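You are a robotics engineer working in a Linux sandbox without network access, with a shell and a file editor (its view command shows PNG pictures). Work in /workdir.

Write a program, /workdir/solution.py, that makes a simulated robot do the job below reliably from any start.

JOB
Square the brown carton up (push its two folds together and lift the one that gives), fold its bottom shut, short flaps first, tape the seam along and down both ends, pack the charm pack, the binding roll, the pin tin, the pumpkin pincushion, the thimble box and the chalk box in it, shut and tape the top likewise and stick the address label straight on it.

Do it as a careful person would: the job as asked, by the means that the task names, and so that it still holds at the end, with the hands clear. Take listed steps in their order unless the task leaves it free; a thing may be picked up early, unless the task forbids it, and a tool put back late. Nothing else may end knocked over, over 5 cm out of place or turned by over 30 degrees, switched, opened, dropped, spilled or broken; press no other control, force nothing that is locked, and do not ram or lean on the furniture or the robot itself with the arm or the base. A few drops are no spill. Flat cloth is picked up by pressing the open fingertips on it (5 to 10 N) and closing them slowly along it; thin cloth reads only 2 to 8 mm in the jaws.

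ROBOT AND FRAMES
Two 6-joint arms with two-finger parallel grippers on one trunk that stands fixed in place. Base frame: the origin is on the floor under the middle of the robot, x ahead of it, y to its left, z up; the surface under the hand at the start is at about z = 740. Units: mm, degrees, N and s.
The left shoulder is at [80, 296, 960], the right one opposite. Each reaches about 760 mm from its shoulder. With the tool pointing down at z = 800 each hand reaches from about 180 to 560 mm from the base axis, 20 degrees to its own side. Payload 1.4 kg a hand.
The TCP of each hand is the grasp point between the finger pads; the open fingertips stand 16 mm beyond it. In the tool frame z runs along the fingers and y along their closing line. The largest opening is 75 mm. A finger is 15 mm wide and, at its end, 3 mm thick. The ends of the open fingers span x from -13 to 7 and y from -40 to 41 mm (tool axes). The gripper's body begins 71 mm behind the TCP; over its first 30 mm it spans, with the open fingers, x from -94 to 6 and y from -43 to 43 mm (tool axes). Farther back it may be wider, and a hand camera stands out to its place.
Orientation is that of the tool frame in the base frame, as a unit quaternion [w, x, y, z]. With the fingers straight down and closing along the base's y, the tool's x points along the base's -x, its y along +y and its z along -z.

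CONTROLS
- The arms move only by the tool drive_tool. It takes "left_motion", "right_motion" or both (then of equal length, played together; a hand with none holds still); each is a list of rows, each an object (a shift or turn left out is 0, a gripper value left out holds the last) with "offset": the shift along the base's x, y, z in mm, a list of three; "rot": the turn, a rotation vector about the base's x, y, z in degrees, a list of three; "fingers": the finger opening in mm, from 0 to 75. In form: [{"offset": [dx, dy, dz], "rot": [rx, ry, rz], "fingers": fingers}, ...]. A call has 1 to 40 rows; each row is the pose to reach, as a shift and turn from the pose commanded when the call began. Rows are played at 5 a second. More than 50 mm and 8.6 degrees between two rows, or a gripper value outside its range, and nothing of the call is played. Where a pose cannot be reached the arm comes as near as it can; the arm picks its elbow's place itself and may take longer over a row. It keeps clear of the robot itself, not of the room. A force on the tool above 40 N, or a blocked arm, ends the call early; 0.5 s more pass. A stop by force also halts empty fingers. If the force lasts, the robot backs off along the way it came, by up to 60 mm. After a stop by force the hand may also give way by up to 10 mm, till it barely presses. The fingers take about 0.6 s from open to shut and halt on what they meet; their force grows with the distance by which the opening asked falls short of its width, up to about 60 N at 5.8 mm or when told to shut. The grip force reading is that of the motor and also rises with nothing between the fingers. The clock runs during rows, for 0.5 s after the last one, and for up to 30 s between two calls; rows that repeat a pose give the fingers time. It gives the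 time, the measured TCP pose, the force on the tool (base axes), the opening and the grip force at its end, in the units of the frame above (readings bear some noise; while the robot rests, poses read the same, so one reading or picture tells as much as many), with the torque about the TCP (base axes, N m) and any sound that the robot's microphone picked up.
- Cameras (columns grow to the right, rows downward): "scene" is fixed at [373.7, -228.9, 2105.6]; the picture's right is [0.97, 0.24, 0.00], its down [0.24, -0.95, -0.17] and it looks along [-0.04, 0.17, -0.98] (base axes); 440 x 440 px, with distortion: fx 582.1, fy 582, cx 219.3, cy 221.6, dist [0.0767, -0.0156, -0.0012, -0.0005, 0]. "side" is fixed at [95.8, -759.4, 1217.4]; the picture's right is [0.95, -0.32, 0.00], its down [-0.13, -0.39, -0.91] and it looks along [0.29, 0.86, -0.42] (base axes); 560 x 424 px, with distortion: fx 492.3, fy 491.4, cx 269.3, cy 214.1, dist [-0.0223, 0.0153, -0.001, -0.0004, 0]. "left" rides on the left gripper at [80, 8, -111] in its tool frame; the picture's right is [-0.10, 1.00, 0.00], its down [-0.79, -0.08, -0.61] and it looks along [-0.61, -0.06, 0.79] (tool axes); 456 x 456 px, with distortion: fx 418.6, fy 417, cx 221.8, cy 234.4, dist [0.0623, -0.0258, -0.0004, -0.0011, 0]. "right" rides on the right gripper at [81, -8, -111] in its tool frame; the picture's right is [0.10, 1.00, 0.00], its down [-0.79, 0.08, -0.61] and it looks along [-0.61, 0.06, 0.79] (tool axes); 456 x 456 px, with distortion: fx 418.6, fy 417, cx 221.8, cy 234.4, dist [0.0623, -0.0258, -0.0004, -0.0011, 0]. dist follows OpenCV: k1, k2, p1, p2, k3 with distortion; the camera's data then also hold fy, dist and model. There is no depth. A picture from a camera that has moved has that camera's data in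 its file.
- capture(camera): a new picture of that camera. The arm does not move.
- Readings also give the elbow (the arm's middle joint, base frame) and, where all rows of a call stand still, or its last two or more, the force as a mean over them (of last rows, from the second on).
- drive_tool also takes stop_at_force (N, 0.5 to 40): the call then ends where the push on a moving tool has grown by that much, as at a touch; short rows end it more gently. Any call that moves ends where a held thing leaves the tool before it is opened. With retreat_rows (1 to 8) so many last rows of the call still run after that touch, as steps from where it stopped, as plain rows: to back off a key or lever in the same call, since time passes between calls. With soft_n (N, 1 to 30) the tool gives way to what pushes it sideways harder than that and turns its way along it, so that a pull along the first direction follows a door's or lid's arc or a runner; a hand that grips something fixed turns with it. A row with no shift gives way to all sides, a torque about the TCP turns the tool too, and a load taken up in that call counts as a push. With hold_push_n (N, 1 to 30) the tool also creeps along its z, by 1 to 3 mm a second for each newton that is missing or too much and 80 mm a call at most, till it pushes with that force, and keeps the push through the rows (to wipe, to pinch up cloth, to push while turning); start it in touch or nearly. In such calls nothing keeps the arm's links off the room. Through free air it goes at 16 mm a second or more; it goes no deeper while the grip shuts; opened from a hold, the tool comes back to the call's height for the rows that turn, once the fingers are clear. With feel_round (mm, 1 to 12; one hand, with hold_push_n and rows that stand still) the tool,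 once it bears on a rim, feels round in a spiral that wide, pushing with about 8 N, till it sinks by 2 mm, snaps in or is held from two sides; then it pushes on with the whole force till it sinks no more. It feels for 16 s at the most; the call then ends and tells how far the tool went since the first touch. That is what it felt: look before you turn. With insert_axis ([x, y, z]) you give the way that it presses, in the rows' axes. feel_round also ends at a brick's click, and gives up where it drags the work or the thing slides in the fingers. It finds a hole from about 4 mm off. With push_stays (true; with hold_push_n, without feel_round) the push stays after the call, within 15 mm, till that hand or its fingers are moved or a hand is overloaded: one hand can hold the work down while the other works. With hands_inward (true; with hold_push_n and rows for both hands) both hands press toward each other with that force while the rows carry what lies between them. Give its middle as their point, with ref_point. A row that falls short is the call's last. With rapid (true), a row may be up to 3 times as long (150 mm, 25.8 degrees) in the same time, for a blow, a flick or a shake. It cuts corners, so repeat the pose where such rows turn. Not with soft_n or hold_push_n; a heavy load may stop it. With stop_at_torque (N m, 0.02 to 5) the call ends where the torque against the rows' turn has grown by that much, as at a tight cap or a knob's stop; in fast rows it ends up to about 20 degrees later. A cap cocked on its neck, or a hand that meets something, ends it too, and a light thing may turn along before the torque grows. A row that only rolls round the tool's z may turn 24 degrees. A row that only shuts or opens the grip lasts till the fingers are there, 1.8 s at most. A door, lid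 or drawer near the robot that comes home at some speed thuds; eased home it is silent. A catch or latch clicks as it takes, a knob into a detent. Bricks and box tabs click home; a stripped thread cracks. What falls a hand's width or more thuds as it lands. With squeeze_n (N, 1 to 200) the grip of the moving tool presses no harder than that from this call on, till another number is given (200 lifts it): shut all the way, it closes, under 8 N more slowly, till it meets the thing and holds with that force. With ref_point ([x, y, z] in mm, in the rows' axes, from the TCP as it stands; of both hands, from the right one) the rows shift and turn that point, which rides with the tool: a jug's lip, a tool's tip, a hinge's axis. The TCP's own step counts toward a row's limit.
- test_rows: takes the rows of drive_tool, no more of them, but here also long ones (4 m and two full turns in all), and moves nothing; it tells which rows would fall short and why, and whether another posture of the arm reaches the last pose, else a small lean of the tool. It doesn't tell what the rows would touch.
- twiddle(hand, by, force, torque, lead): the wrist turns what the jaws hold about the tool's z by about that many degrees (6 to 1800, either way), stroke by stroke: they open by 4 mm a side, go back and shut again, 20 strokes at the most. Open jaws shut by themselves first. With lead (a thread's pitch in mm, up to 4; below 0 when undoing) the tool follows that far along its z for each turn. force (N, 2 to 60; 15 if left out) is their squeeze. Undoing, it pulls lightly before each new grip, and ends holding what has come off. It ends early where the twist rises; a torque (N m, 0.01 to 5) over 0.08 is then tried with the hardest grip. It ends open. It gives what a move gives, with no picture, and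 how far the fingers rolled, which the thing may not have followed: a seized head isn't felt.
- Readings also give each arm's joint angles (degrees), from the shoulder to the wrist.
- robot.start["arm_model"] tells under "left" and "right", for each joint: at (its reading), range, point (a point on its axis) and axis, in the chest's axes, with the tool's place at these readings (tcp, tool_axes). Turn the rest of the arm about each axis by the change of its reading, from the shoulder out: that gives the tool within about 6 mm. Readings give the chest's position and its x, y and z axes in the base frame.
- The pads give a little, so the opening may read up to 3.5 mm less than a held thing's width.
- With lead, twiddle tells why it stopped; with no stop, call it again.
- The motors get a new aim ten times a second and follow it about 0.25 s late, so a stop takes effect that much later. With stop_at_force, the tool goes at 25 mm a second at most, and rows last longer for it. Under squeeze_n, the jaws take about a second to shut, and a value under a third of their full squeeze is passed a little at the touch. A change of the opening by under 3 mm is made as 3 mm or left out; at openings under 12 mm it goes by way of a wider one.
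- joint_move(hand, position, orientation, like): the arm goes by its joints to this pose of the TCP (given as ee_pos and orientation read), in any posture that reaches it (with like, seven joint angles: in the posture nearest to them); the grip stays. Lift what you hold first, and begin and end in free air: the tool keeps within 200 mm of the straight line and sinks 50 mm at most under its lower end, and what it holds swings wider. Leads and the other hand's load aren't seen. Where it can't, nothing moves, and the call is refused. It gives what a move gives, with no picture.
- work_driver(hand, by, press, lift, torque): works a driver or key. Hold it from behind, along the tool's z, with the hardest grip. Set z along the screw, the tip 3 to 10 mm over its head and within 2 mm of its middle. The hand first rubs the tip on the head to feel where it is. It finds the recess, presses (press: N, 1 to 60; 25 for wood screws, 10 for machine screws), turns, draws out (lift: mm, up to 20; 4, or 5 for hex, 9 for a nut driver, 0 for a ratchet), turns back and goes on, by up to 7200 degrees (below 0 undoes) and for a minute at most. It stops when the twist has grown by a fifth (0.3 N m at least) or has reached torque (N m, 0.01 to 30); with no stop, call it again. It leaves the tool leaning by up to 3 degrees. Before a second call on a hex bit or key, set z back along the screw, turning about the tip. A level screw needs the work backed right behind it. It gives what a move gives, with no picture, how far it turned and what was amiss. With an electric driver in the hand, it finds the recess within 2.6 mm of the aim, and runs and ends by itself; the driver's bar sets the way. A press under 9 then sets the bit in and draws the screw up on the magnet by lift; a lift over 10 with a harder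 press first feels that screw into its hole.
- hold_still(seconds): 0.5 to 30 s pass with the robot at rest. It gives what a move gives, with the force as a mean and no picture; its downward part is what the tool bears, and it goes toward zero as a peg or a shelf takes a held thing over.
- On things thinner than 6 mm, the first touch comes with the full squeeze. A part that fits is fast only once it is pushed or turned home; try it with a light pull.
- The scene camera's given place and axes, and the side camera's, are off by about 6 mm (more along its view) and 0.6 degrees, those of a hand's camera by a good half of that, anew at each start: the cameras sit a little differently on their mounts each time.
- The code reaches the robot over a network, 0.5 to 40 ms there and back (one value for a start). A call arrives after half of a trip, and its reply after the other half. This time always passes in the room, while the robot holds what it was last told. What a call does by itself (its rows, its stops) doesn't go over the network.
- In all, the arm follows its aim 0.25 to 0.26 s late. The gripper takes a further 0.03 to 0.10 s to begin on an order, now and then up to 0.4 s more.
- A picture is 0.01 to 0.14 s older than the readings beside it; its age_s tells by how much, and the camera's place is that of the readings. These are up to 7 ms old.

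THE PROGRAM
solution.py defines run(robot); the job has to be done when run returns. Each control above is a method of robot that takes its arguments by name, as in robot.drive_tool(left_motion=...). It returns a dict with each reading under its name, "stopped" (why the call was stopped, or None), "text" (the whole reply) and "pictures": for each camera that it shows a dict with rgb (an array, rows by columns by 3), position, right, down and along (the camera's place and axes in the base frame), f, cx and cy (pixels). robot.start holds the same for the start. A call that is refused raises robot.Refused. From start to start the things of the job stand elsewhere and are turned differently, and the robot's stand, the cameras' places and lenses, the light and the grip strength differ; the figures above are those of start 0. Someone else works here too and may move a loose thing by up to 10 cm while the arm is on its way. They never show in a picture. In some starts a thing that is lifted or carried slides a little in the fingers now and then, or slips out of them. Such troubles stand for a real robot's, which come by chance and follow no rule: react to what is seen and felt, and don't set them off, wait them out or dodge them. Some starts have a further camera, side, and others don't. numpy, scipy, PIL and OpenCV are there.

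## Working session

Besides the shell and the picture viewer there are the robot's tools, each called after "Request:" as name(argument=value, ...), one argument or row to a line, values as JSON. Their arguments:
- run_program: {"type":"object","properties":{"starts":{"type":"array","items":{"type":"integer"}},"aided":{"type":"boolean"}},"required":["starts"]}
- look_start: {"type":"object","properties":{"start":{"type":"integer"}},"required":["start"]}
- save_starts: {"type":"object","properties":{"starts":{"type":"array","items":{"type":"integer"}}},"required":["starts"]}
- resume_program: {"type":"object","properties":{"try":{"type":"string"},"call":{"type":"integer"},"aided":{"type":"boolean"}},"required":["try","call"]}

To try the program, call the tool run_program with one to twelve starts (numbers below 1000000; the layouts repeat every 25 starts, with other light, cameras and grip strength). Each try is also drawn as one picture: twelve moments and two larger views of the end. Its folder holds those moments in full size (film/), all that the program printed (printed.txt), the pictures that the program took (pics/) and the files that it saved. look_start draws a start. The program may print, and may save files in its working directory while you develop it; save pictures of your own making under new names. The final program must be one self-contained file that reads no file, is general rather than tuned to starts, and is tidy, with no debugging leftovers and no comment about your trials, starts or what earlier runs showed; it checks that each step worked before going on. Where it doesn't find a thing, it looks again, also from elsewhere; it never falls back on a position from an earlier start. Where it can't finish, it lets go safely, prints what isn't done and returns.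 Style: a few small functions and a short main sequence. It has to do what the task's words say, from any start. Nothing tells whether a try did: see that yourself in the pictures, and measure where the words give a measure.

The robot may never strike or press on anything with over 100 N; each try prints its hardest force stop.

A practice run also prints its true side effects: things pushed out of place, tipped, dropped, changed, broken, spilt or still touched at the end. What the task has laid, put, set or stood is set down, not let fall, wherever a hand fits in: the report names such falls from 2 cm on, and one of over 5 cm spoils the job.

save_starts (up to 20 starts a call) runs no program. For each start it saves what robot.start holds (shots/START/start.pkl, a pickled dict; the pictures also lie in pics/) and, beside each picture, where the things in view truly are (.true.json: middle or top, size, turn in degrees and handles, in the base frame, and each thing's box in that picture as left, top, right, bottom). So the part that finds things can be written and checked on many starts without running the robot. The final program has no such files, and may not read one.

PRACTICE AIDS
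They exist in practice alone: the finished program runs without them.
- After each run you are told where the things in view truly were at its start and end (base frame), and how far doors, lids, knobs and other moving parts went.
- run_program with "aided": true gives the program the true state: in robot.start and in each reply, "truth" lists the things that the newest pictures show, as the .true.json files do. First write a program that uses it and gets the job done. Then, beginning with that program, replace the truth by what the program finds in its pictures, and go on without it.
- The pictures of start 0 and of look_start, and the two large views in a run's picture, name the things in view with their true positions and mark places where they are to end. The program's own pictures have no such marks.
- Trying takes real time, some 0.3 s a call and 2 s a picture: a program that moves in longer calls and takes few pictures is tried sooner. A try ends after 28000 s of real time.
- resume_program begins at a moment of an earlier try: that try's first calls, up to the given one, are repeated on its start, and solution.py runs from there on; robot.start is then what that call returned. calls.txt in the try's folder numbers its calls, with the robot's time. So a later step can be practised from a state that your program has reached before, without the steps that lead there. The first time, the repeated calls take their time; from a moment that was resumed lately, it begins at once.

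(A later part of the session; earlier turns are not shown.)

```bash
cd /workdir && cat src/goods.py src/main.py src/dev.py
```

```text
# ---------------------------------------------------------------- picking up and putting down

LIFT = 35 * Z  # so far a thing goes straight up and down, past its neighbours


def over(pose, righting=0):
    """Where a hand hovers before it comes down to a pose; a leaning hand that is righted has that pose better in sight."""
    above = pose + (70 * Z - (50 + 2 * righting) * (X + Y) * pose.R[:, 2])
    return above * Pose(R=rotmat(righting * max(0, -pose.R[2, 0]) * Y))


def grasps(name, lean, askew=0):
    """Tool poses in a good's frame that hold it by its sides; a positive lean lowers the camera."""
    if name == "gun":
        return [Pose((-75, -17, 30), rotmat(-lean / 2 * Y) @ DOWN)]
    form, size, _ = GOODS[name]
    yaws = range(0, 360, 90 if form is CUBE else 20)
    height = 16 if form is PLUMP else size[2]
    return [upright(height * Z, yaw + askew) * Pose(R=rotmat(-lean * Y) @ DOWN) * Pose((4, 0, -8)) for yaw in yaws]


def thickness(name, grasp):
    """The width of a thing between the fingers."""
    return BULK[name][0][1][np.abs(grasp.R[:2, 1]).argmax()]


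def opening(name, grasp):
    return min(75, thickness(name, grasp) + 22)


def holds(arm, name, grasp):
    return abs(arm.width - thickness(name, grasp) + 2) < 9


def reaching(g, hand, name, frame, grasp, blocks=()):
    """Rates how a hand can take or leave a thing in a frame, with some further blocks in its way."""
    pose = frame * grasp
    for each in (pose, over(pose), pose + LIFT, pose.toward(over(pose), 0.5)):
        yield room(g.arms[hand], each, opening(name, grasp), [*g.blocks(name), *blocks])


def takes(g, name, frame, blocks=()):
    """The ways to take a thing, each as a rating, a hand and a grasp."""
    for askew, lean, hand in itertools.product((0, -12, 12), range(0, 61, 10), SIDE):
        for grasp in grasps(name, lean, askew):
            yield min(18 - lean / 5 - abs(askew) / 3, 69 - thickness(name, grasp), *reaching(g, hand, name, frame, grasp, blocks)), hand, grasp


def hover(g, hand, name, grasp):
    """The pose over a thing that has it best in sight, of those from which the way down is clear."""
    def rate(above):
        yield 3
        yield room(g.arms[hand], above, opening(name, grasp), g.blocks())
        yield from (room(g.arms[hand], above.toward(pose, share), opening(name, grasp), g.blocks(name)) for share in (0.3, 0.6))

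    pose = g.frames[name] * grasp
    return best((over(pose, righting) for righting in (20, 10, 0)), rate)[0]


def approach(g, name, plan):
    """Brings a hand over a thing, until a look from there shows it still in its place; gives the plan for that place."""
    seen = None
    for _ in range(5):
        frame = g.frames[name] or locate(g, name)
        hand, grasp, *rest = plan(frame)
        park(g, OTHER[hand])
        travel(g, hand, hover(g, hand, name, grasp), opening(name, grasp))
        if seen and seen.gap(frame)[0] < 15:
            return hand, grasp, *rest
        seen, g.frames[name] = frame, FINDERS[name](g, [View(g, "scene"), View(g, hand)])
    raise Failed(f"the {name} does not stay where it is seen")


def pick(g, name, plan):
    """Lifts a thing; plan gives the hand, the grasp and anything else for the frame in which it lies."""
    squeeze, weight = (10, 0.4) if name in GOODS else (200, 4.3)
    for _ in range(4):
        hand, grasp, *rest = approach(g, name, plan)
        arm, pose = g.arms[hand], g.frames[name] * grasp
        g.homes.setdefault(name, g.frames[name])
        g.move(speed=80, **{hand: arm.goal.toward(pose, 0.7)})
        g.move(speed=60, **{hand: pose + arm.lag.clip(-5, 5) * (X + Y)})
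        if arm.pose.gap(pose)[0] < 10:
            g.grip(rows=5, squeeze=squeeze, **{hand: 0})
        state(g, "took " + name)
        if holds(arm, name, grasp):
            arm.load = weight, grasp.inv() * np.mean([centre for centre, _ in BULK[name]], 0)
            g.move(speed=80, **{hand: [pose + LIFT, over(pose)]})
        if holds(arm, name, grasp):
            del g.things[name]
            arm.carried, arm.held, arm.idle = (name, grasp), lining(bulk(name, grasp.inv())), True
            return hand, *rest
        let_go(g, hand, opening(name, grasp))
        g.move(**{hand: over(pose)})
        g.frames[name], arm.idle = None, True
    raise Failed(f"the {name} cannot be picked up")


def let_go(g, hand, width):
    arm = g.arms[hand]
    arm.carried, arm.load, arm.held = None, (0.0, np.zeros(3)), np.zeros((0, 4))
    g.move(**{hand: arm.goal})
    g.grip(**{hand: width})


def put(g, hand, frame):
    """Sets what a hand carries down on the table."""
    name, grasp = g.arms[hand].carried
    travel(g, hand, over(frame * grasp))
    check(holds(g.arms[hand], name, grasp), f"the {name} has slipped out of the fingers")
    g.move(speed=70, **{hand: [frame * grasp + LIFT, frame * grasp]})
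    let_go(g, hand, opening(name, grasp))
    note(g, name, frame)
    g.move(**{hand: over(frame * grasp)})
    g.arms[hand].idle = True


def shift(g, name, frames):
    """Moves a good to one of some frames, the best ones first."""
    def plan(frame):
        def rate(option):
            (number, there), (spare, hand, grasp) = option
            yield min(spare, 12 - 8 * number / len(frames))
            yield from reaching(g, hand, name, there, grasp)

        ((_, there), (_, hand, grasp)), rating = best(itertools.product(enumerate(frames), takes(g, name, frame)), rate)
        log("shift", name[:5], hand[0], np.round(there.p[:2]), rating)
        if rating < -3:
            raise NoRoom(f"there is no room to move the {name}")
        return hand, grasp, there

    put(g, *pick(g, name, plan))


def likeliest(liking, yaws, count=12):
    """Frames at the places that are liked best, 24 mm apart."""
    order = np.argsort(-liking[::6, ::6], axis=None)[:count]
    return [upright(place, yaw) for place in GRID[::6, ::6].reshape(-1, 3)[order] for yaw in yaws]


def in_way(g, blocks):
    return [name for name in GOODS if name in g.things and apart(g.things[name], blocks) < 5]


def make_room(g, blocks):
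    """Moves goods out of some blocks and from where the standing carton would bar them; tells whether there were any."""
    def handy(name, frame):
        return any(take[0] > 2 for take in takes(g, name, frame, [Block(g.spot + 87 * Z, (170, 230, 174))]))

    moved = False
    for name in sorted(set(GOODS) & set(g.things), key=lambda name: g.things[name][0].pose.p[0]):
        if name in in_way(g, blocks) or not handy(name, g.frames[name] or locate(g, name)):
            free = np.min([clearance(g, g.blocks(name) + blocks), away(g.spot.p) - 130, away(g.things["gun"][1].pose.p) - 170], axis=0)
            liking = 3 * np.minimum(free, 56) - np.abs(away(shoulder("left")) - 380) / 4 - away(shoulder("right")) / 10
            frames = likeliest(liking - 500 * (clearance(g, blocks, brink=40) < 48), range(0, 360, 30), 20)
            with contextlib.suppress(NoRoom):
                shift(g, name, sorted(frames, key=lambda frame: not handy(name, frame)))
                moved = True
    return moved


# ---------------------------------------------------------------- packing

STOWAGE = {  # in the order of packing, each good's frame over the middle of the carton's underside
    "charm pack": upright((0, 66, 7), -90), "binding roll": upright((-39, 0, 7)),
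    "pin tin": upright((-39, 0, 45)), "pumpkin pincushion": upright((6, 66, 31), -90),
    "thimble box": upright((14, -66, 7), 90), "chalk box": upright((14, -62, 39), 90)}


def packed(g, name):
    return g.carton is not None and g.carton.foot > 0 and (np.abs(g.carton.rim.inv() * g.frames[name].p)[:2] < (72, 102)).all()


def stowing(g, name):
    """A good's way down from the rim frame, as deep as the right hand fits into the carton, and the lean of the grasp for that."""
    def frames(drop, lean, turn, inset, tilt):
        frame = STOWAGE[name] * upright((inset, 0, drop - g.carton.height), turn)
        above = Pose(frame * vec(2, 0, 95 - frame.p[2]), rotmat(-tilt * Y) @ frame.R)
        return [frame.toward(above, share) for share in (1, 0.6, 0.3, 0)]

    def rate(option):
        drop, lean, turn, inset, tilt = option
        yield 7 - drop / 3 - abs(turn) / 20 - abs(inset) / 8 + (lean - tilt) / 30
        grasp, way = grasps(name, lean)[0], [g.carton.rim * frame for frame in frames(*option)]
        yield from (room(g.right, frame * grasp, thickness(name, grasp) + 10, g.blocks(name)) for frame in way[::-1])
        yield apart(bulk(name, way[-1] + 10 * Z), g.things["carton"])

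    option, rating = best(itertools.product(range(0, 41, 2), range(0, -16, -3), (0, -10, 10, -20, 20), (0, -2, 3, 6), (0, 15)), rate)
    log("stow", name[:5], *option, rating)
    check(rating > -3, f"there is no room for the {name} in the carton")
    return frames(*option), option[1]


def fetch(g, name, lean):
    """Picks a good up with the right hand leaning so; where it lies too far off for that, it is first moved nearer."""
    def rated(frame):
        options = [grasp for grasp in grasps(name, lean) if thickness(name, grasp) < 60]
        return best(options, lambda grasp: reaching(g, "right", name, frame, grasp))

    def plan(frame):
        grasp, rating = rated(frame)
        check(rating > -3, f"there is no room to grasp the {name}")
        return "right", grasp

    for _ in range(3):
        if rated(g.frames[name] or locate(g, name))[1] > 2:
            break
        free = np.minimum(clearance(g, g.blocks(name), brink=4), clearance(g, g.things["carton"], brink=100) - 20)
        liking = 5 * np.minimum(free, 55) - np.maximum(away(shoulder("right")), 390) - away(g.frames[name].p) / 4
        shift(g, name, sorted(likeliest(liking, range(0, 360, 30), 40), key=lambda frame: -min(8, rated(frame)[1])))
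    pick(g, name, plan)


def pack(g, name):
    """Sets a good down in its place in the carton."""
    if g.frames[name] and packed(g, name):
        return
    bring_back(g)
    way, lean = stowing(g, name)
    fetch(g, name, lean)
    rim, grasp = track(g, g.carton, hands=["left"], skew=0).rim, grasps(name, lean)[0]
    park(g, "left")
    travel(g, "right", rim * way[0] * grasp)
    g.move(speed=70, right=[rim * frame * grasp + -4 * Z for frame in way])
    state(g, "stowed %s" % np.round(g.right.lag), show=())
    check(holds(g.right, name, grasp) and g.right.lag[2] > -15, f"the {name} does not go into the carton")
    let_go(g, "right", thickness(name, grasp) + 10)
    note(g, name, rim * STOWAGE[name] + -g.carton.height * Z)
    g.move(speed=100, right=[rim * frame * grasp for frame in way[::-1]])
    g.right.idle = True


# ---------------------------------------------------------------- the label

def see_label(g, frame, droop=0):
    """How the label lies off a frame, or hangs down from its pinched end by an angle there; None if no look shows that clearly."""
    def shape(numbers):
        hanging = Pose(-30 * X, rotmat((droop + numbers[3]) * Y)) * Pose(30 * X)
        return [frame * hanging * upright((*numbers[:2], 0), numbers[2]) * part(CUBE, 0, (90, 56, 0.4))]

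    for turn in (0, 40, -40):
        numbers, contrast = fit(look(g, frame.p, ["right"], turn), WHITE, shape, np.zeros(4), (12, 12, 10, droop / 4))
        state(g, "label %s %.2f" % (numbers, contrast), show=("address label",))
        if contrast > 0.4 and norm(numbers[:2]) < 25:
            return upright((*numbers[:2], 0), numbers[2])


def peel_label(g, place):
    """Peels the label off its feeder with the left hand and holds it over its place; gives the pinch, in its frame."""
    label = locate(g, "label") + 75 * Z
    pinches = [(turn, pitch, tip(-30 * X, rotmat(turn * Z) @ rotmat(pitch * Y) @ axes(X, camera * Y)))
               for turn in range(-60, 61, 10) for pitch in (18, 26, 34, 42) for camera in (-1, 1)]

    def rate(option):
        turn, pitch, pinch = option
        yield 15 - (abs(turn) + abs(pitch - 26)) / 6
        yield from (room(g.left, frame * pinch, 20, g.blocks("label", "carton"), g.things["label"] + g.things["carton"]) for frame in (label, place + 8 * Z))

    (_, pitch, pinch), rating = best(pinches, rate)
    log("pinch", _, pitch, rating)
    check(rating > -3, "there is no room to take the label")
    travel(g, "left", label * pinch * Pose(-35 * Z), 24)
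    g.move(speed=40, left=label * pinch)
    g.grip(rows=4, squeeze=15, left=0)
    g.move(speed=25, left=[label * Pose(shift) * pinch for shift in ((-10, 0, 15), (-20, 0, 70))])
    g.left.held = vec((0, 0, 45, 30), (0, 0, 75, 30))
    travel(g, "left", place * pinch + 75 * Z)
    g.left.held = np.zeros((0, 4))
    return (see_label(g, place + 75 * Z, pitch + 4) or Pose()).inv() * pinch


def stick_label(g):
    """Lays the label lengthwise on the shut carton and presses it on."""
    carton = track(g, g.carton, skew=0)
    place = carton.rim * upright((-34, 40, 2), -90)

    def dab(x, y, height):
        return tip(place * vec(x, y, height), carton.leaning(20, 25))

    pinch = peel_label(g, place)
    g.move(speed=50, left=place * Pose(7 * Z, rotmat(-5 * Y)) * pinch)
    travel(g, "right", dab(36, 0, 45), 0)
    for x, y in ((36, 0), (0, 0), (-34, 0), *itertools.product((-34, 0, 34), (-18, 18))):
        g.move(speed=80, right=[dab(x, y, 20), dab(x, y, 1)])
        g.move(push=dict(right=-8 * Z), right=dab(x, y, 1))
        if not g.left.idle:
            state(g, "dab", True, show=("address label",))
            g.grip(left=8)
            g.move(speed=30, left=g.left.goal + place.R @ (-45, 0, 5))
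            park(g, "left")
        g.move(speed=80, right=[dab(x, y, 1), dab(x, y, 20)])
    laid = see_label(g, track(g, carton, skew=0).rim * carton.rim.inv() * place)
    check(laid and laid.gap(Pose())[1] < 6, "the label does not lie straight on the carton")


# ---------------------------------------------------------------- the job

TRIES = 5


def free_hand(g, hand):
    """Takes a hand off the work, and lays down what it carries or looks for what it has lost."""
    arm, carried = g.arms[hand], g.arms[hand].carried
    arm.point = FINGERTIPS
    if carried and holds(arm, *carried):
        g.move(speed=80, **{hand: arm.goal + max(30, TABLE + 240 - arm.goal.p[2]) * Z})
        return put(g, hand, g.frames[carried[0]])
    if carried:
        name, fallen = carried[0], arm.goal * carried[1].inv()
        note(g, name, placed((*fallen.p[:2], heading(fallen.R[:, 0]))))
        g.frames[name] = g.frames[name] if packed(g, name) else None
    let_go(g, hand, min(75, arm.width + 20))
    g.move(speed=80, **{hand: [arm.goal * Pose(-45 * Z), arm.goal * Pose(-45 * Z) + 40 * Z]})
    park(g, hand)


def recover(g):
    """Frees both hands after some trouble, and looks where things are now."""
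    with contextlib.suppress(Failed):
        g.move(left=g.left.pose, right=g.right.pose)
    for hand in ("left", "right", "left"):
        with contextlib.suppress(Failed):
            if g.arms[hand].goal.gap(PARK[hand])[0] > 20 or g.arms[hand].carried:
                free_hand(g, hand)
    with contextlib.suppress(Failed):
        if g.carton:
            track(g, g.carton, *g.doubts)


def attempt(g, step, *details):
    """Tries a step a few times; tells whether it has worked."""
    for _ in range(TRIES):
        try:
            log("STEP", DEV.n, step.__name__, *details)
            step(g, *details)
            return True
        except Exception as trouble:
            log("TROUBLE", trouble, "" if isinstance(trouble, Failed) else __import__("traceback").format_exc()[-400:])
            print("Trouble:", trouble)
            recover(g)
    return False


def tidy_up(g):
    """Puts the tape gun back where it was found, as nearly as the carton lets it, and the hands out of the way."""
    home = g.homes.get("gun")
    if home and np.any(locate(g, "gun").gap(home) > vec(30, 15)):
        places = [home + (x, y, 0) for x, y in itertools.product((-18, 0, 18), repeat=2)]
        shift(g, "gun", [max(places, key=lambda place: min(8, apart(bulk("gun", place), g.things["carton"])) - place.gap(home)[0] / 4)])
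        check(np.all(locate(g, "gun").gap(home) < vec(38, 20)), "the gun is not back in its place")
    park(g)


SHUTTING = [(fold_short_flap, LEFT), (fold_short_flap, RIGHT), (fold_long_flap, FAR), (fold_long_flap, NEAR)]
JOB = {"find the things": [(get_ready,)],
       "square the carton up": [(open_flat,), (square_up,)],
       "fold the bottom shut": [(turn_gun,), (stand_up,), *SHUTTING],
       "tape the bottom": [(tape,)],
       "turn the carton over": [(lay_down,), (stand_up,)],
       **{f"pack the {name}": [(pack, name)] for name in STOWAGE},
       "fold the top shut": SHUTTING,
       "tape the top": [(tape,)],
       "stick the label on": [(stick_label,)]}


def run(robot):
    g, to_do = Rig(robot), list(JOB)
    while to_do and all(attempt(g, *step) for step in JOB[to_do[0]]):
        to_do.pop(0)
    if not attempt(g, tidy_up):
        to_do.append("put the tape gun back")
    print("Not done: " + "; ".join(to_do) if to_do else "The job is done.")

import pickle, re, base64, io, time, zlib
np.set_printoptions(precision=1, suppress=True, linewidth=200)
TRIES = 3; RESUME = None; ARMS = False
class DEV:
    n = 0; g = None; T = {}; views = []; said = []; f = None
def log(*a):
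    print(re.sub(r'\[ +', '[', re.sub(' +', ' ', ' '.join('%.1f' % x if isinstance(x, float) else str(x) for x in a))), file=DEV.f, flush=True)
class _Pk(pickle.Pickler):
    def persistent_id(s, o):
        if type(o).__name__ in ('Pose', 'Block', 'View', 'Carton', 'Good', 'Floor', 'Arm', 'Spot') and not isinstance(o, type): return (type(o).__name__, dict(o.__dict__))
class _Up(pickle.Unpickler):
    def persistent_load(s, i):
        o = globals()[i[0]].__new__(globals()[i[0]]); o.__dict__.update(i[1]); return o
def dumps(o): b = io.BytesIO(); _Pk(b).dump(o); return b.getvalue()
def loads(b): return _Up(io.BytesIO(b)).load()
def keep(g):
    pickle.dump((DEV.n, zlib.compress(dumps(({h: dict(a.__dict__) for h, a in g.arms.items()}, {k: v for k, v in g.__dict__.items() if k not in ('robot', 'arms', 'left', 'right', 'reply', 'views')})))), DEV.st); DEV.st.flush()
class Taped:
    def __init__(s, robot): s.r = robot
    def __getattr__(s, k):
        f = getattr(s.r, k)
        if k in ('start', 'Refused'): return f
        def call(**kw):
            keep(DEV.g) if DEV.g else 0
            r = f(**kw); DEV.n += 1
            DEV.last = {t['name']: t for t in r.get('truth', [])} if k == 'capture' else {}; DEV.T.update(DEV.last); DEV.seen = {n: (t, i) for n, (t, i) in getattr(DEV, 'seen', {}).items() if i > DEV.n - 7}; DEV.seen.update({n: (t, DEV.n) for n, t in DEV.last.items()}); DEV.fresh = {n: t for n, (t, i) in DEV.seen.items()}
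            odd = [l for l in r['text'].split('\n') if not l.startswith(('t:', 'left_', 'right_', 'chest', 'left joints', 'right joints', 'taken', 'truth', 'stops so'))]
            if odd or r['stopped']: log('  #%d' % DEV.n, k, r['stopped'], odd)
            return r
        return call
_rig, _view = Rig.__init__, View.__init__
def _rig2(g, robot):
    DEV.f = open('log.txt', 'w'); DEV.st = open('states.bin', 'wb'); DEV.vf = open('views.bin', 'wb')
    _rig(g, Taped(robot)); DEV.g = g
    if RESUME:
        DEV.n = RESUME[0]
        arms, rest = loads(zlib.decompress(base64.b64decode(RESUME[1])))
        for h, d in arms.items(): g.arms[h].__dict__.update(d)
        g.__dict__.update(rest)
def _view2(v, g, name):
    _view(v, g, name); v.truth = DEV.last; v.n = DEV.n
    pickle.dump(dumps(v), DEV.vf); DEV.vf.flush()
Rig.__init__, View.__init__ = _rig2, _view2
def side(g):
    if 'side' in g.robot.start['pictures'] or RESUME:
        try: g.robot.capture(camera='side')
        except g.robot.Refused: pass
def state(g, tag='', pic=False, show=('brown carton',)):
    if pic: side(g)
    o = []
    for n, t in sorted(DEV.T.items()):
        if 'now' in t: o.append(''.join(w[0] for w in n.split()[2:]).upper()[:2] + '=%d' % t['now'])
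        elif n in show: o.append('%s%s y%d t%d' % (n.split()[-1], np.array(t['centre'], int), t['yaw'], t['tilt']))
    a = ' | '.join('%s %s e%s F%s w%.0f' % (h[0], np.round(m.pose * m.point).astype(int), np.round(-m.lag).astype(int), np.round(m.force).astype(int), m.width) for h, m in g.arms.items() if m.goal.gap(PARK[h])[0] > 30)
    log('#%d' % DEV.n, tag, a if ARMS else '', ' '.join(x for x in o if x not in DEV.said and not x.endswith(('=0', '=1')))); DEV.said = o
def _off(c):
    m = c.rim * (-51 * Z); W = [t['centre'] for n, t in DEV.fresh.items() if n == 'brown carton' or n.endswith('wall')]
    B = np.array([b.pose.p for b in c.blocks()[::3]]); e = [B[cdist([w], B).argmin()] - w for w in W]
    t = DEV.fresh.get('brown carton'); y = heading(c.rim.R[:, 1])
    return '%s yaw %.0f err %s %s' % (np.round(m), y - 90, np.mean(e, 0) if e else '', '%.1f' % wrap(y - t['yaw'], 180) if t else '')
DEV.off = _off; DEV.fresh = {}

def steps(g, first=0, last=99, tries=True):
    for n, s in list(enumerate([s for v in JOB.values() for s in v] + [(tidy_up,)]))[first:last + 1]:
        if not tries: s[0](g, *s[1:])
        elif not attempt(g, *s): break
```

```bash
cd /workdir && cat src/carton.py
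```

```text
# ---------------------------------------------------------------- the carton

FAR, LEFT, NEAR, RIGHT = range(4)  # its walls and flaps; far and near are the long ones


@dataclasses.dataclass
class Carton:
    """The opened carton. Its rim frame lies in the end that is worked on: z out of it, x through the far wall."""
    rim: Pose
    skew: float = 0  # degrees out of square
    flaps: tuple = (0, 0, 0, 0)  # how far those at the rim are folded in
    foot: float = 0  # and those at the other end

    def but(self, **changes):
        return dataclasses.replace(self, **changes)

    def folded(self, angles):
        return self.but(flaps=[angles.get(k, angle) for k, angle in enumerate(self.flaps)])

    @property
    def height(self):
        return 104 + 68 * cos(self.foot)

    @property
    def stands(self):
        return self.rim.R[2, 2] > 0.9

    def hinge(self, k):
        """The frame on a flap's crease, with x outward."""
        s = 1 if k < 2 else -1
        if k % 2:
            return self.rim * upright((0, 102 * s, -4), 90 * k + self.skew)
        return self.rim * upright(72 * s * vec(cos(self.skew), sin(self.skew), 0), 90 * k)

    def flap(self, k, angle):
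        return self.hinge(k) * Pose(R=rotmat(-angle * Y))

    def blocks(self):
        blocks = []
        for k, angle in enumerate(self.flaps):
            hinge, wide, deep = self.hinge(k), (200, 140)[k % 2], (102, 94)[k % 2]
            blocks += [Block(hinge * Pose(-deep / 2 * Z), (4, wide + 4, deep)),
                       Block(hinge * Pose(R=rotmat(-angle * Y)) * Pose(35 * Z), (4, wide - 2, 70)),
                       Block(hinge * Pose(-deep * Z, rotmat(self.foot * Y)) * Pose(-35 * Z), (4, wide - 2, 70))]
        return blocks

    def changed(self, numbers):
        """The carton shifted and turned on the table, skewed, and with its flaps folded further."""
        x, y, yaw, skew, *folds = numbers
        middle = self.rim * (-51 * Z)
        sink = 72 * (cos(self.skew + skew) - cos(self.skew)) * self.rim.R[2, 0]
        return self.but(rim=upright(middle + (x, y, sink), yaw) * (self.rim + -middle), skew=self.skew + skew, flaps=np.add(self.flaps, folds).clip(-8, 95))

    def leaning(self, turn, lean):
        """Tool axes that lean from upright toward a heading in the rim frame."""
        return self.rim.R @ rotmat(turn * Z) @ rotmat(-lean * Y) @ DOWN


def believe(g, carton, *doubts):
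    g.carton, g.doubts, g.things["carton"] = carton, doubts, carton.blocks()
    return carton


def track(g, *guesses, hands=SIDE, skew=4, bent=()):
    """Looks at the carton and fits each guess to the pictures, with the flaps that may be bent; gives the first unless another is clearly better."""
    believe(g, *guesses)
    views = []
    for turn, wide, least in ((0, 40, 0.38), (45, 80, 0.3), (-45, 60, 0.25)):
        views += look(g, np.mean(solids(g.things["carton"]), (0, 1)), hands, turn, 450)
        hidden, fits = solids(g.blocks("carton")), []
        for carton in guesses:
            for spread, grain in (((wide, wide, wide / 3, skew, 0, 0, 0, 0), 3), ((5, 5, 3, skew / 2, *10 * np.isin(range(4), bent)), 0.8)):
                numbers, contrast = fit(views, card, lambda n: solids(carton.changed(n).blocks()), np.zeros(8), spread, hidden, grain)
                carton = carton.changed(numbers)
            fits.append((contrast - 0.03 * len(fits), carton))
        contrast, carton = max(fits, key=lambda pair: pair[0])
        state(g, "track %s skew %.0f flaps %s %s" % (DEV.off(carton), carton.skew, np.round(carton.flaps), ["%.2f" % f[0] for f in fits]))
        if contrast > least:
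            return believe(g, carton)
    raise Failed("the carton is not to be seen")


def tube(flat, angle):
    """The carton that lies where the flat one did, with its short walls raised by an angle."""
    return Carton(flat * Pose((-51, 70 - 72 * cos(angle), 2 + 72 * sin(angle)), rotmat(-90 * Y)), angle - 90)


def work_spot(g):
    """The place on the table where both hands can best work on the carton, with its seam toward the left shoulder."""
    fixed = clearance(g, g.blocks("carton", "gun", *GOODS), brink=44)
    handy = 3 * np.minimum(fixed, 138) + 1.5 * np.minimum(clearance(g, g.things["gun"], brink=200), 135) - away((446, -190))
    place = GRID.reshape(-1, 3)[handy.argmax()]
    return upright(place, heading(shoulder("left") - place) - 94)


def work_space(g):
    """The room that the carton takes as it is stood up and turned over."""
    return [Block(g.spot * Pose(40 * Z), (220, 235, 80))]


# ---------------------------------------------------------------- squaring up

def at_folds(flat, x, lift=0, height=7):
    """The hands at the two folds of the flat carton, the right one on its arc as that fold rises by an angle."""
    left = tip(vec(x, 173, 3.5), rotmat(-39 * X) @ DOWN)
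    radius = np.interp(lift, (30, 60), (140, 132))
    right = tip(vec(x, -36 - radius * cos(lift), height + 1.5 + radius * sin(lift)), axes(vec(0, 0.15, -1), Y))
    return dict(left=flat * left, right=flat * right)


def astride(flat, angle):
    """The right hand with its fingers 50 mm apart, one on either side of the raised fold."""
    lean = min(30, 87 - angle / 2)
    slope = min(90 - angle, lean)
    fold = vec(0, -30 - 144 * cos(angle), 5 + 144 * sin(angle))
    return flat * tip(fold + 25 * vec(0, cos(lean) + 2 * sin(lean) * sin(slope) / cos(slope), -sin(lean)), rotmat(lean * X) @ rotmat(-28 * Y) @ DOWN)


def swept(flat, there):
    """The room that the flat carton takes as it slides to another place, is folded over to the left there and is tipped up."""
    slide = [block for share in (1, 0.6, 0.3) for block in bulk("carton", flat.toward(there, share)) if there is not flat]
    folding = Block(there * Pose(172 * Y, rotmat(27 * X)) * Pose((0, 70, 40)), (242, 140, 80))
    tipping = Block(there * Pose((121, 75, 0), rotmat(-40 * Y)) * Pose((72, 0, 10)), (150, 214, 20))
    return [*slide, folding, tipping]


def plan_squaring(g, flat, reluctance):
    """Where the flat carton is to lie, with some reluctance to move it, and where along its folds the hands are to push."""
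    fixed = g.blocks("carton", *GOODS)
    crowding = min(0, apart(g.things["carton"], fixed) - 8)

    def slack(there, x):
        yield ((there * (70 * Y))[0] - 335) / 5
        yield 50 * on_table(g, there * vec((-60, -170, 0), (-60, 185, 0))) - 30
        for lift in (0, 90):
            yield from (room(g.arms[hand], pose + there.R @ (0, 8 * SIDE[hand], 2), 10, fixed) for hand, pose in at_folds(there, x, lift).items())
        *slide, folding, _ = swept(flat, there)
        yield from (apart([block], fixed) - crowding for block in slide)
        yield apart(g.things["label"], [folding]) + 5

    def rate(option):
        cost, there, x = option
        yield 12 - cost / 50
        yield from (spare * (2.5 if there is flat else 1) for spare in slack(there, x))
        blocks = swept(flat, there)
        yield 12 - cost / 50 - len(in_way(g, blocks)) - np.interp(apart(blocks[-1:], fixed), (-10, 5), (6, 0))

    places = [placed(numbers) for numbers in itertools.product(range(340, 521, 15), range(-330, -59, 10), range(-8, 21, 4))]
    moves = [(0, flat)] + [(reluctance + np.dot(flat.gap(there), (0.4, 1.5)), there) for there in places]
    options = sorted(((cost + abs(x), there, x) for cost, there in moves for x in (0, -30)), key=lambda option: option[0])
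    (_, there, x), rating = best(options, rate)
    log("squaring", np.round(there.p - flat.p)[:2], there.gap(flat)[1], x, rating)
    check(rating > -3, "there is no room to square the carton up")
    return there, x


def still_there(g, flat):
    """Makes sure, with the hands over it, that the flat carton has not been moved."""
    shift, contrast = fit([View(g, name) for name in ("scene", *SIDE)], card, lambda n: flat * (FLAT(n) - TABLE * Z), np.zeros(3), (15, 15, 5), solids(g.blocks("carton")), 1.5)
    log("still", shift, "%.2f" % contrast)
    check(norm(shift) < 14 and contrast > 0.12, "the carton has been moved")


def drag(g, flat, there, force=8):
    """Slides the flat carton along the table under the open fingertips of both hands."""
    def pull(way):
        return force * (0.45 * unit(way[-1].p - way[-2].p) - Z)

    def rate(arm, option):
        number, way = option
        yield 15 - number / 12
        yield from (room(arm, pose, 50, *surroundings) for pose in (way[0] + 40 * Z, *way, way[-1] + 40 * Z))
        yield off_body(arm, arm.command(way[-1], pull(way))) + 2

    ways = {}
    for hand, s in SIDE.items():
        surroundings = g.blocks("carton"), g.things["carton"], partner(g, hand)
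        tracks = [[flat.toward(there, share) * vec(x, s * y, 11 - s) for share in np.linspace(0, 1, 6)] for y in (110, 70) for x in (-30, -70, 20)]
        options = [[tip(p, attitudes(hand, p, [lean], [turn], [turn])[0]) for p in track]
                   for lean in (15, 25, 0, 35, 45) for turn in (0, 30, -30) for track in tracks]
        (number, ways[hand]), rating = best(enumerate(options), functools.partial(rate, g.arms[hand]))
        log("drag", number, rating)
        check(rating > -3, f"the {hand} hand has no room to slide the carton")
        travel(g, hand, ways[hand][0] + 40 * Z, 50)
    still_there(g, flat)
    g.move(speed=80, **{hand: way[0] for hand, way in ways.items()})
    g.move(push=dict.fromkeys(SIDE, -force * Z), **{hand: way[0] for hand, way in ways.items()})
    g.move(speed=40, push={hand: pull(way) for hand, way in ways.items()}, **ways)
    g.move(push={hand: arm.push + 0.2 * arm.lag.clip(-20, 20) * (X + Y) for hand, arm in g.arms.items()}, left=g.left.goal, right=g.right.goal)
    state(g, "dragged %s %s" % (np.round(g.left.lag), np.round(g.right.lag)))
    g.move(speed=80, **{hand: [g.arms[hand].pose, way[-1] + 40 * Z] for hand, way in ways.items()})
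    g.left.idle = g.right.idle = True


def raise_fold(g, flat, x, height):
    """Pushes the two folds together and lifts the right one; tells whether it gives, and then the left hand stays at its fold."""
    across, start = flat.R[:, 1], at_folds(flat, x, 0, height)

    def squeeze(force, *angles):
        g.move(speed=45, push=dict(left=-force * across - (4 + force / 12) * Z, right=force * across),
               left=start["left"], right=[at_folds(flat, x, angle, height)["right"] for angle in angles])
        state(g, "fold %d %.0f" % (angles[-1], g.right.lag @ across))
        return -32 < g.right.lag @ across < 12

    for hand, s in SIDE.items():
        travel(g, hand, start[hand] + 8 * s * across + 70 * Z, 20 * (hand == "right"))
    still_there(g, flat)
    g.move(speed=80, **{hand: start[hand] + 8 * s * across + 8 * Z for hand, s in SIDE.items()})
    push = dict(left=-2 * Z, right=g.right.lag * Z / g.right.give(Z))
    g.move(speed=30, push=push, **{hand: [start[hand] + 8 * s * across, start[hand]] for hand, s in SIDE.items()})
    if squeeze(6, 0) and squeeze(18, 0) and squeeze(18, 12):
        if squeeze(6, 20, 30, 45):
            squeeze(2, 60, 75, 90)
            squeeze(0.5, 70, 50)
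            g.move(speed=80, right=[g.right.goal + -45 * across, g.right.goal + (60 * Z - 60 * across)])
            return True
        squeeze(6, 30, 12, 0)
    g.move(speed=80, **{hand: [g.arms[hand].pose + 8 * s * across + lift * Z for lift in (15, 70)] for hand, s in SIDE.items()})
    g.left.idle = g.right.idle = True
    return False


def open_flat(g):
    """Opens the flat carton part of the way."""
    heights, reluctance = itertools.cycle((7, 5, 9, 4)), 50
    g.carton, g.spot = None, work_spot(g)
    for _ in range(10):
        flat = locate(g, "carton")
        there, x = plan_squaring(g, flat, reluctance)
        if make_room(g, swept(flat, there) + work_space(g)):
            continue
        if there is not flat:
            drag(g, flat, there)
            note(g, "carton", there)
            reluctance += 100
        elif raise_fold(g, flat, x, next(heights)):
            return check(track(g, tube(flat, 45), tube(flat, 4), hands=["right"], skew=10).skew > -70, "the carton falls flat again")
    raise Failed("the carton does not open")


def square_up(g):
    """Holds the raised fold so far past upright that the carton springs back to square."""
    carton = g.carton
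    flat = carton.rim * tube(Pose(), carton.skew + 90).rim.inv()
    first, across = carton.skew + 90, flat.R[:, 1]
    travel(g, "right", astride(flat, first) * Pose(-50 * Z) + -12 * across, 50)
    g.move(speed=60, right=astride(flat, first) + -12 * across)
    g.play(dict(right=[(astride(flat, angle), 2.5 * across - np.interp(angle, (70, 100), (0, 6)) * Z) for angle in np.linspace(first, 100, 12)]))
    g.move(push=dict(right=across - 8 * Z), right=astride(flat, 100), left=g.left.goal)
    state(g, "astride", True)
    g.move(left=[g.left.goal + (15 * across + 30 * Z), g.left.goal + (110 * across + 130 * Z)])
    park(g, "left")
    g.move(speed=60, push=dict(right=-4 * Z), right=[astride(flat, angle) for angle in (115, 130, 139)])
    g.wait(12)
    state(g, "over", True)
    g.move(speed=60, right=[astride(flat, 120), astride(flat, 100) + 40 * Z, astride(flat, 90) + 80 * Z])
    check(abs(track(g, tube(flat, 88), skew=10).skew) < 6, "the carton does not stay square")


# ---------------------------------------------------------------- folding the flaps

def pinching(carton, k, along, R):
    """The grasp of a flap, in its own frame, by a hand that has these axes while the flap is upright."""
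    return carton.flap(k, 0).inv() * tip(carton.flap(k, 0) * vec(0, along, 46 + carton.flaps[k] / 8), R)


def take_flap(g, hand, k, along, R):
    """Grips a flap, to work on it at its crease; gives the hand's pose for any angle of it."""
    carton, arm = g.carton, g.arms[hand]
    grasp = pinching(carton, k, along, R)
    pose = carton.flap(k, carton.flaps[k]) * grasp
    travel(g, hand, pose * Pose(-45 * Z), 45 - carton.flaps[k] / 5)
    g.move(speed=80, **{hand: pose})
    g.grip(rows=4, squeeze=35, **{hand: 0})
    check(1 < arm.width < 6, "the flap is not in the fingers")
    arm.point = grasp.inv() * (along * Y)
    return lambda angle: carton.flap(k, angle) * grasp


def leave_flap(g, hand):
    arm = g.arms[hand]
    g.move(**{hand: arm.pose})
    g.grip(**{hand: 28})
    arm.point = FINGERTIPS
    g.move(speed=80, **{hand: arm.goal * Pose(-55 * Z)})


def bring_back(g):
    """Slides the standing carton back to the work spot by a long flap, if it has strayed; gives the carton."""
    carton = g.carton
    there = carton.but(rim=g.spot + carton.height * Z)
    if np.all(carton.rim.gap(there.rim) < vec(24, 8)) or min(carton.flaps[::2]) > 65:
        return carton

    def rate(option):
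        hand, k, along, R = option
        for each, out in itertools.product((carton, there), (0, 45)):
            pose = each.flap(k, each.flaps[k]) * pinching(carton, k, along, R) * Pose(-out * Z)
            yield room(g.arms[hand], pose, 45, g.blocks("carton"), np.delete(each.blocks(), 3 * k + 1).tolist())

    options = [(hand, k, s * along * (1 - k), carton.leaning(-90 * s, lean)) for hand, s in SIDE.items() for k in (FAR, NEAR)
               for along, lean in ((0, 0), (30, 20), (45, 35), (70, 52), (82, 66), (82, 74)) if lean < 40 or carton.flaps[2 - int(s)] > 60]
    (hand, k, *hold), rating = best(options, rate)
    log("bring back", *carton.rim.gap(there.rim), hand, k, hold[0], rating)
    if rating < 2 and np.all(carton.rim.gap(there.rim) < vec(34, 11)):
        return carton
    check(rating > -4, "no hand can fetch the carton back")
    held = take_flap(g, hand, k, *hold)
    g.move(speed=50, **{hand: there.rim * carton.rim.inv() * held(carton.flaps[k]) + 2 * Z})
    leave_flap(g, hand)
    return track(g, there)


def fold_short_flap(g, k):
    """Bends a short flap in by the right hand's grip, then pushes it past level with the upper finger till its crease has set."""
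    carton, s = bring_back(g), 2 - k
    if carton.flaps[k] > 60:
        return
    held = take_flap(g, "right", k, 20 * s, carton.leaning(carton.skew, 20))

    def pressing(angle, width=48):
        R = held(np.interp(angle, (52, 75, 126), (52, 40, 14))).R
        return tip(carton.flap(k, angle) * vec(2, 20 * s, 47), R) * Pose(-width / 2 * s * Y)

    g.move(spin=25, push=dict(right=-3 * Z), right=[held(angle) for angle in np.linspace(carton.flaps[k], 52, 4)])
    believe(g, carton.folded({k: 25}))
    g.right.point = FINGERTIPS + 24 * s * Y
    g.move(push=dict(right=-6 * Z), right=held(52))
    state(g, "bent", True)
    for angle, width, force in ((55, 32, 6), (70, 48, 4)):
        g.move(push=dict(right=-force * Z), fingers=dict(right=width), right=pressing(angle, width))
    state(g, "opened", True)
    for angle in (85, 100, 112, 125):
        g.lead("right", [pressing(angle)], [-unit(carton.flap(k, angle).R[:, 0] + 2 * Z)])
        believe(g, carton.folded({k: 50}))
        state(g, "crease %d %.0f" % (angle, norm(g.right.push)), angle > 120)
    g.wait(12)
    g.move(speed=60, right=[pressing(112), pressing(85), pressing(85) + 75 * Z])
    g.right.point = FINGERTIPS
    check(track(g, carton.folded({k: 72}), carton.folded({k: 10})).flaps[k] > 60, "the short flap does not stay folded")


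def bridge(g):
    """Holds both short flaps down under the backs of the right fingers; gives the pose from which the hand came."""
    carton, keel = g.carton, vec(-52, 0, -13)
    above, *pressing = (Pose(carton.rim * vec(-4, 0, height), rotmat(-15 * carton.rim.R[:, 1]) @ carton.leaning(-90, lean)) * Pose(-keel)
                        for height, lean in ((80, -24), (25, -35), (10, -35), (-4, -35)))
    travel(g, "right", above, 0)
    g.right.point = keel
    g.lead("right", pressing, near=3)
    state(g, "bridge %.0f" % norm(g.right.push), True)
    return above


def fold_long_flap(g, k):
    """Bends a long flap in by the left hand's grip, over the short ones, and holds it till its crease has set."""
    carton = bring_back(g)
    above = bridge(g) if max(carton.flaps[::2]) < 25 else None
    held = take_flap(g, "left", k, 82 * (1 - k), carton.leaning(-90, 72 if k == FAR else 66))

    def wrist_up(angle):
        """The hand on the flap, with its wrist raised where it would otherwise be aimed at the robot's body."""
        poses = [tip(held(angle) * FINGERTIPS, rotmat(rise * carton.rim.R[:, 0]) @ held(angle).R) for rise in range(0, 19, 3)]
        return max(poses, key=lambda pose: min(4, g.left.margin(pose), off_body(g.left, g.left.command(pose, -8 * Z))))

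    g.move(spin=25, push=dict(left=-8 * Z), left=[held(angle) for angle in np.linspace(carton.flaps[k], 38, 3)])
    believe(g, carton.folded({k: 20}))
    state(g, "half", True)
    check(g.left.width < 9, "the long flap jams on the short ones")
    if above:
        g.move(speed=80, right=above)
        g.right.point, g.right.idle = FINGERTIPS, True
    g.move(spin=25, push=dict(left=-8 * Z), left=[wrist_up(53), wrist_up(66), wrist_up(79)])
    state(g, "bent w%d" % g.left.width, True)
    g.wait(15)
    g.move(push=dict(left=-3 * Z), left=[wrist_up(62), held(45)])
    leave_flap(g, "left")
    check(track(g, carton.folded({k: 43}), bent=[k]).flaps[k] > 30, "the long flap does not stay folded")


# ---------------------------------------------------------------- standing up and turning over

def lay_down(g):
    """Clamps the taped carton between the open left fingers and the right fingertips, and turns it onto its far wall."""
    if g.carton.foot:
        return
    carton, ground, hub = g.carton, g.spot * upright(-20 * X, -12), Pose((-20, 0, -52))
    hubs = [carton.rim * hub, *(ground * Pose((a / 3, 0, 121 * cos(a) + 94 * sin(a) + 3 * sin(2 * a)), rotmat(a * Y)) for a in range(0, 91, 15))]
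    turning = [carton.but(rim=frame * hub.inv()).blocks() for frame in hubs]
    choices = dict(left=[(12 - pitch / 2, rotmat(spin * Y) @ axes(-Y, -Z) @ rotmat(pitch * Y)) for spin in range(-75, 31, 15) for pitch in range(0, 21, 5)],
                   right=[(12 * R[:, 2] @ ground.R[:, 1], R) for R in attitudes("right", ground.p, range(32, 91, 8), range(0, 121, 8), range(-105, 106, 15))])

    def way(hand, R):
        stations = [(hubs[0], 135), *((frame, 105) for frame in hubs), (hubs[-1], 135)]
        return [tip(frame * (SIDE[hand] * y * Y), frame.R @ R if hand == "left" else R) for frame, y in stations]

    def rate(hand, option):
        yield option[0]
        for pose, blocks in zip(way(hand, option[1]), [turning[0], *turning, turning[-1]]):
            yield room(g.arms[hand], pose, 70 * (hand == "left"), g.blocks("carton"), blocks)

    ways = {}
    for hand in SIDE:
        (liking, R), rating = best(choices[hand], functools.partial(rate, hand))
        log("flank", liking, np.round((R if hand == "left" else ground.R.T @ R)[1] * 10), rating)
        check(rating > -3, "there is no room beside the carton")
        ways[hand] = way(hand, R)
        travel(g, hand, ways[hand][0], 70 * (hand == "left"))
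    lying = Carton(hubs[-1] * hub.inv() * Pose(-104 * Z, rotmat(180 * Y)), foot=90)
    believe(g, carton, lying)
    g.move(speed=40, **{hand: poses[1] for hand, poses in ways.items()})
    for force, first, last in ((4, 1, 3), (8, 2, 6), (8, 6, -1)):
        push = {hand: -force * s * ground.R[:, 1] for hand, s in SIDE.items()}
        g.move(speed=40, spin=20, push=push, **{hand: poses[first:last] for hand, poses in ways.items()})
        state(g, "rolled", True)
    g.move(speed=60, **{hand: poses[-2:] for hand, poses in ways.items()})
    check(track(g, lying, carton, skew=0).foot, "the carton has not rolled over")


def stand_up(g):
    """Raises the lying carton by its upper flap and stands it on the work spot."""
    if g.carton.stands:
        return
    carton, body = g.carton, Pose((74, 0, g.carton.height))
    standing = carton.but(rim=g.spot + carton.height * Z)
    start, end = carton.rim * (Pose(R=rotmat(-90 * Y)) * body).inv(), g.spot * Pose(-74 * X)

    def way(pitch, slant, camera):
        R = axes(vec(0, sin(slant), -cos(slant)), camera * vec(0, cos(slant), sin(slant)))

        def hold(ground, tilt, deep=28, ahead=0, below=25):
            """The hand on the flap of the tilted carton, by how deep in and how far below it the lower finger is."""
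            edge = ground * Pose(R=rotmat((tilt - 90) * Y)) * body * Pose((72, 0, 70))
            return edge * Pose((-below, 0, -deep), rotmat(ahead * Y)) * tip(25 * X, R)

        return [hold(start, 0, -30, pitch, 12), hold(start, 0, 13, pitch, 16), hold(start, pitch / 2, 21, pitch / 2, 2), hold(start, pitch),
                *(hold(start.toward(end, s) + 32 * Z, pitch + (72 - pitch) * s) for s in (0, 0.33, 0.67, 1)), hold(end + Z, 72),
                hold(end, 90, 30, -18, 29), hold(end, 90, -15, -18, 29)]

    def rate(option):
        hand, pitch, slant, camera = option
        yield 20 - abs(slant) / 8 - (pitch - 30) / 2
        for k, pose in enumerate(way(pitch, slant, camera)):
            yield room(g.arms[hand], pose, 50, g.blocks("carton"), carton.blocks()[3:] if k < 2 else ())

    (hand, *choice), rating = best(itertools.product(SIDE, (30, 40, 50), range(-70, 71, 10), (1, -1)), rate)
    poses = way(*choice)
    log("stand", hand[0], *choice, rating)
    check(rating > 0, "no hand can raise the carton")
    park(g, OTHER[hand])
    travel(g, hand, poses[0], 50)
    g.move(speed=60, **{hand: poses[1:4]})
    g.grip(rows=4, squeeze=30, **{hand: 0})
    state(g, "gripped", True)
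    check(g.arms[hand].width > 1, "the flap is not in the fingers")
    believe(g, standing, carton)
    g.move(speed=80, **{hand: poses[4:9]})
    g.grip(**{hand: 35})
    g.move(speed=60, **{hand: poses[9:]})
    check(track(g, standing, carton).stands, "the carton does not stand")
```

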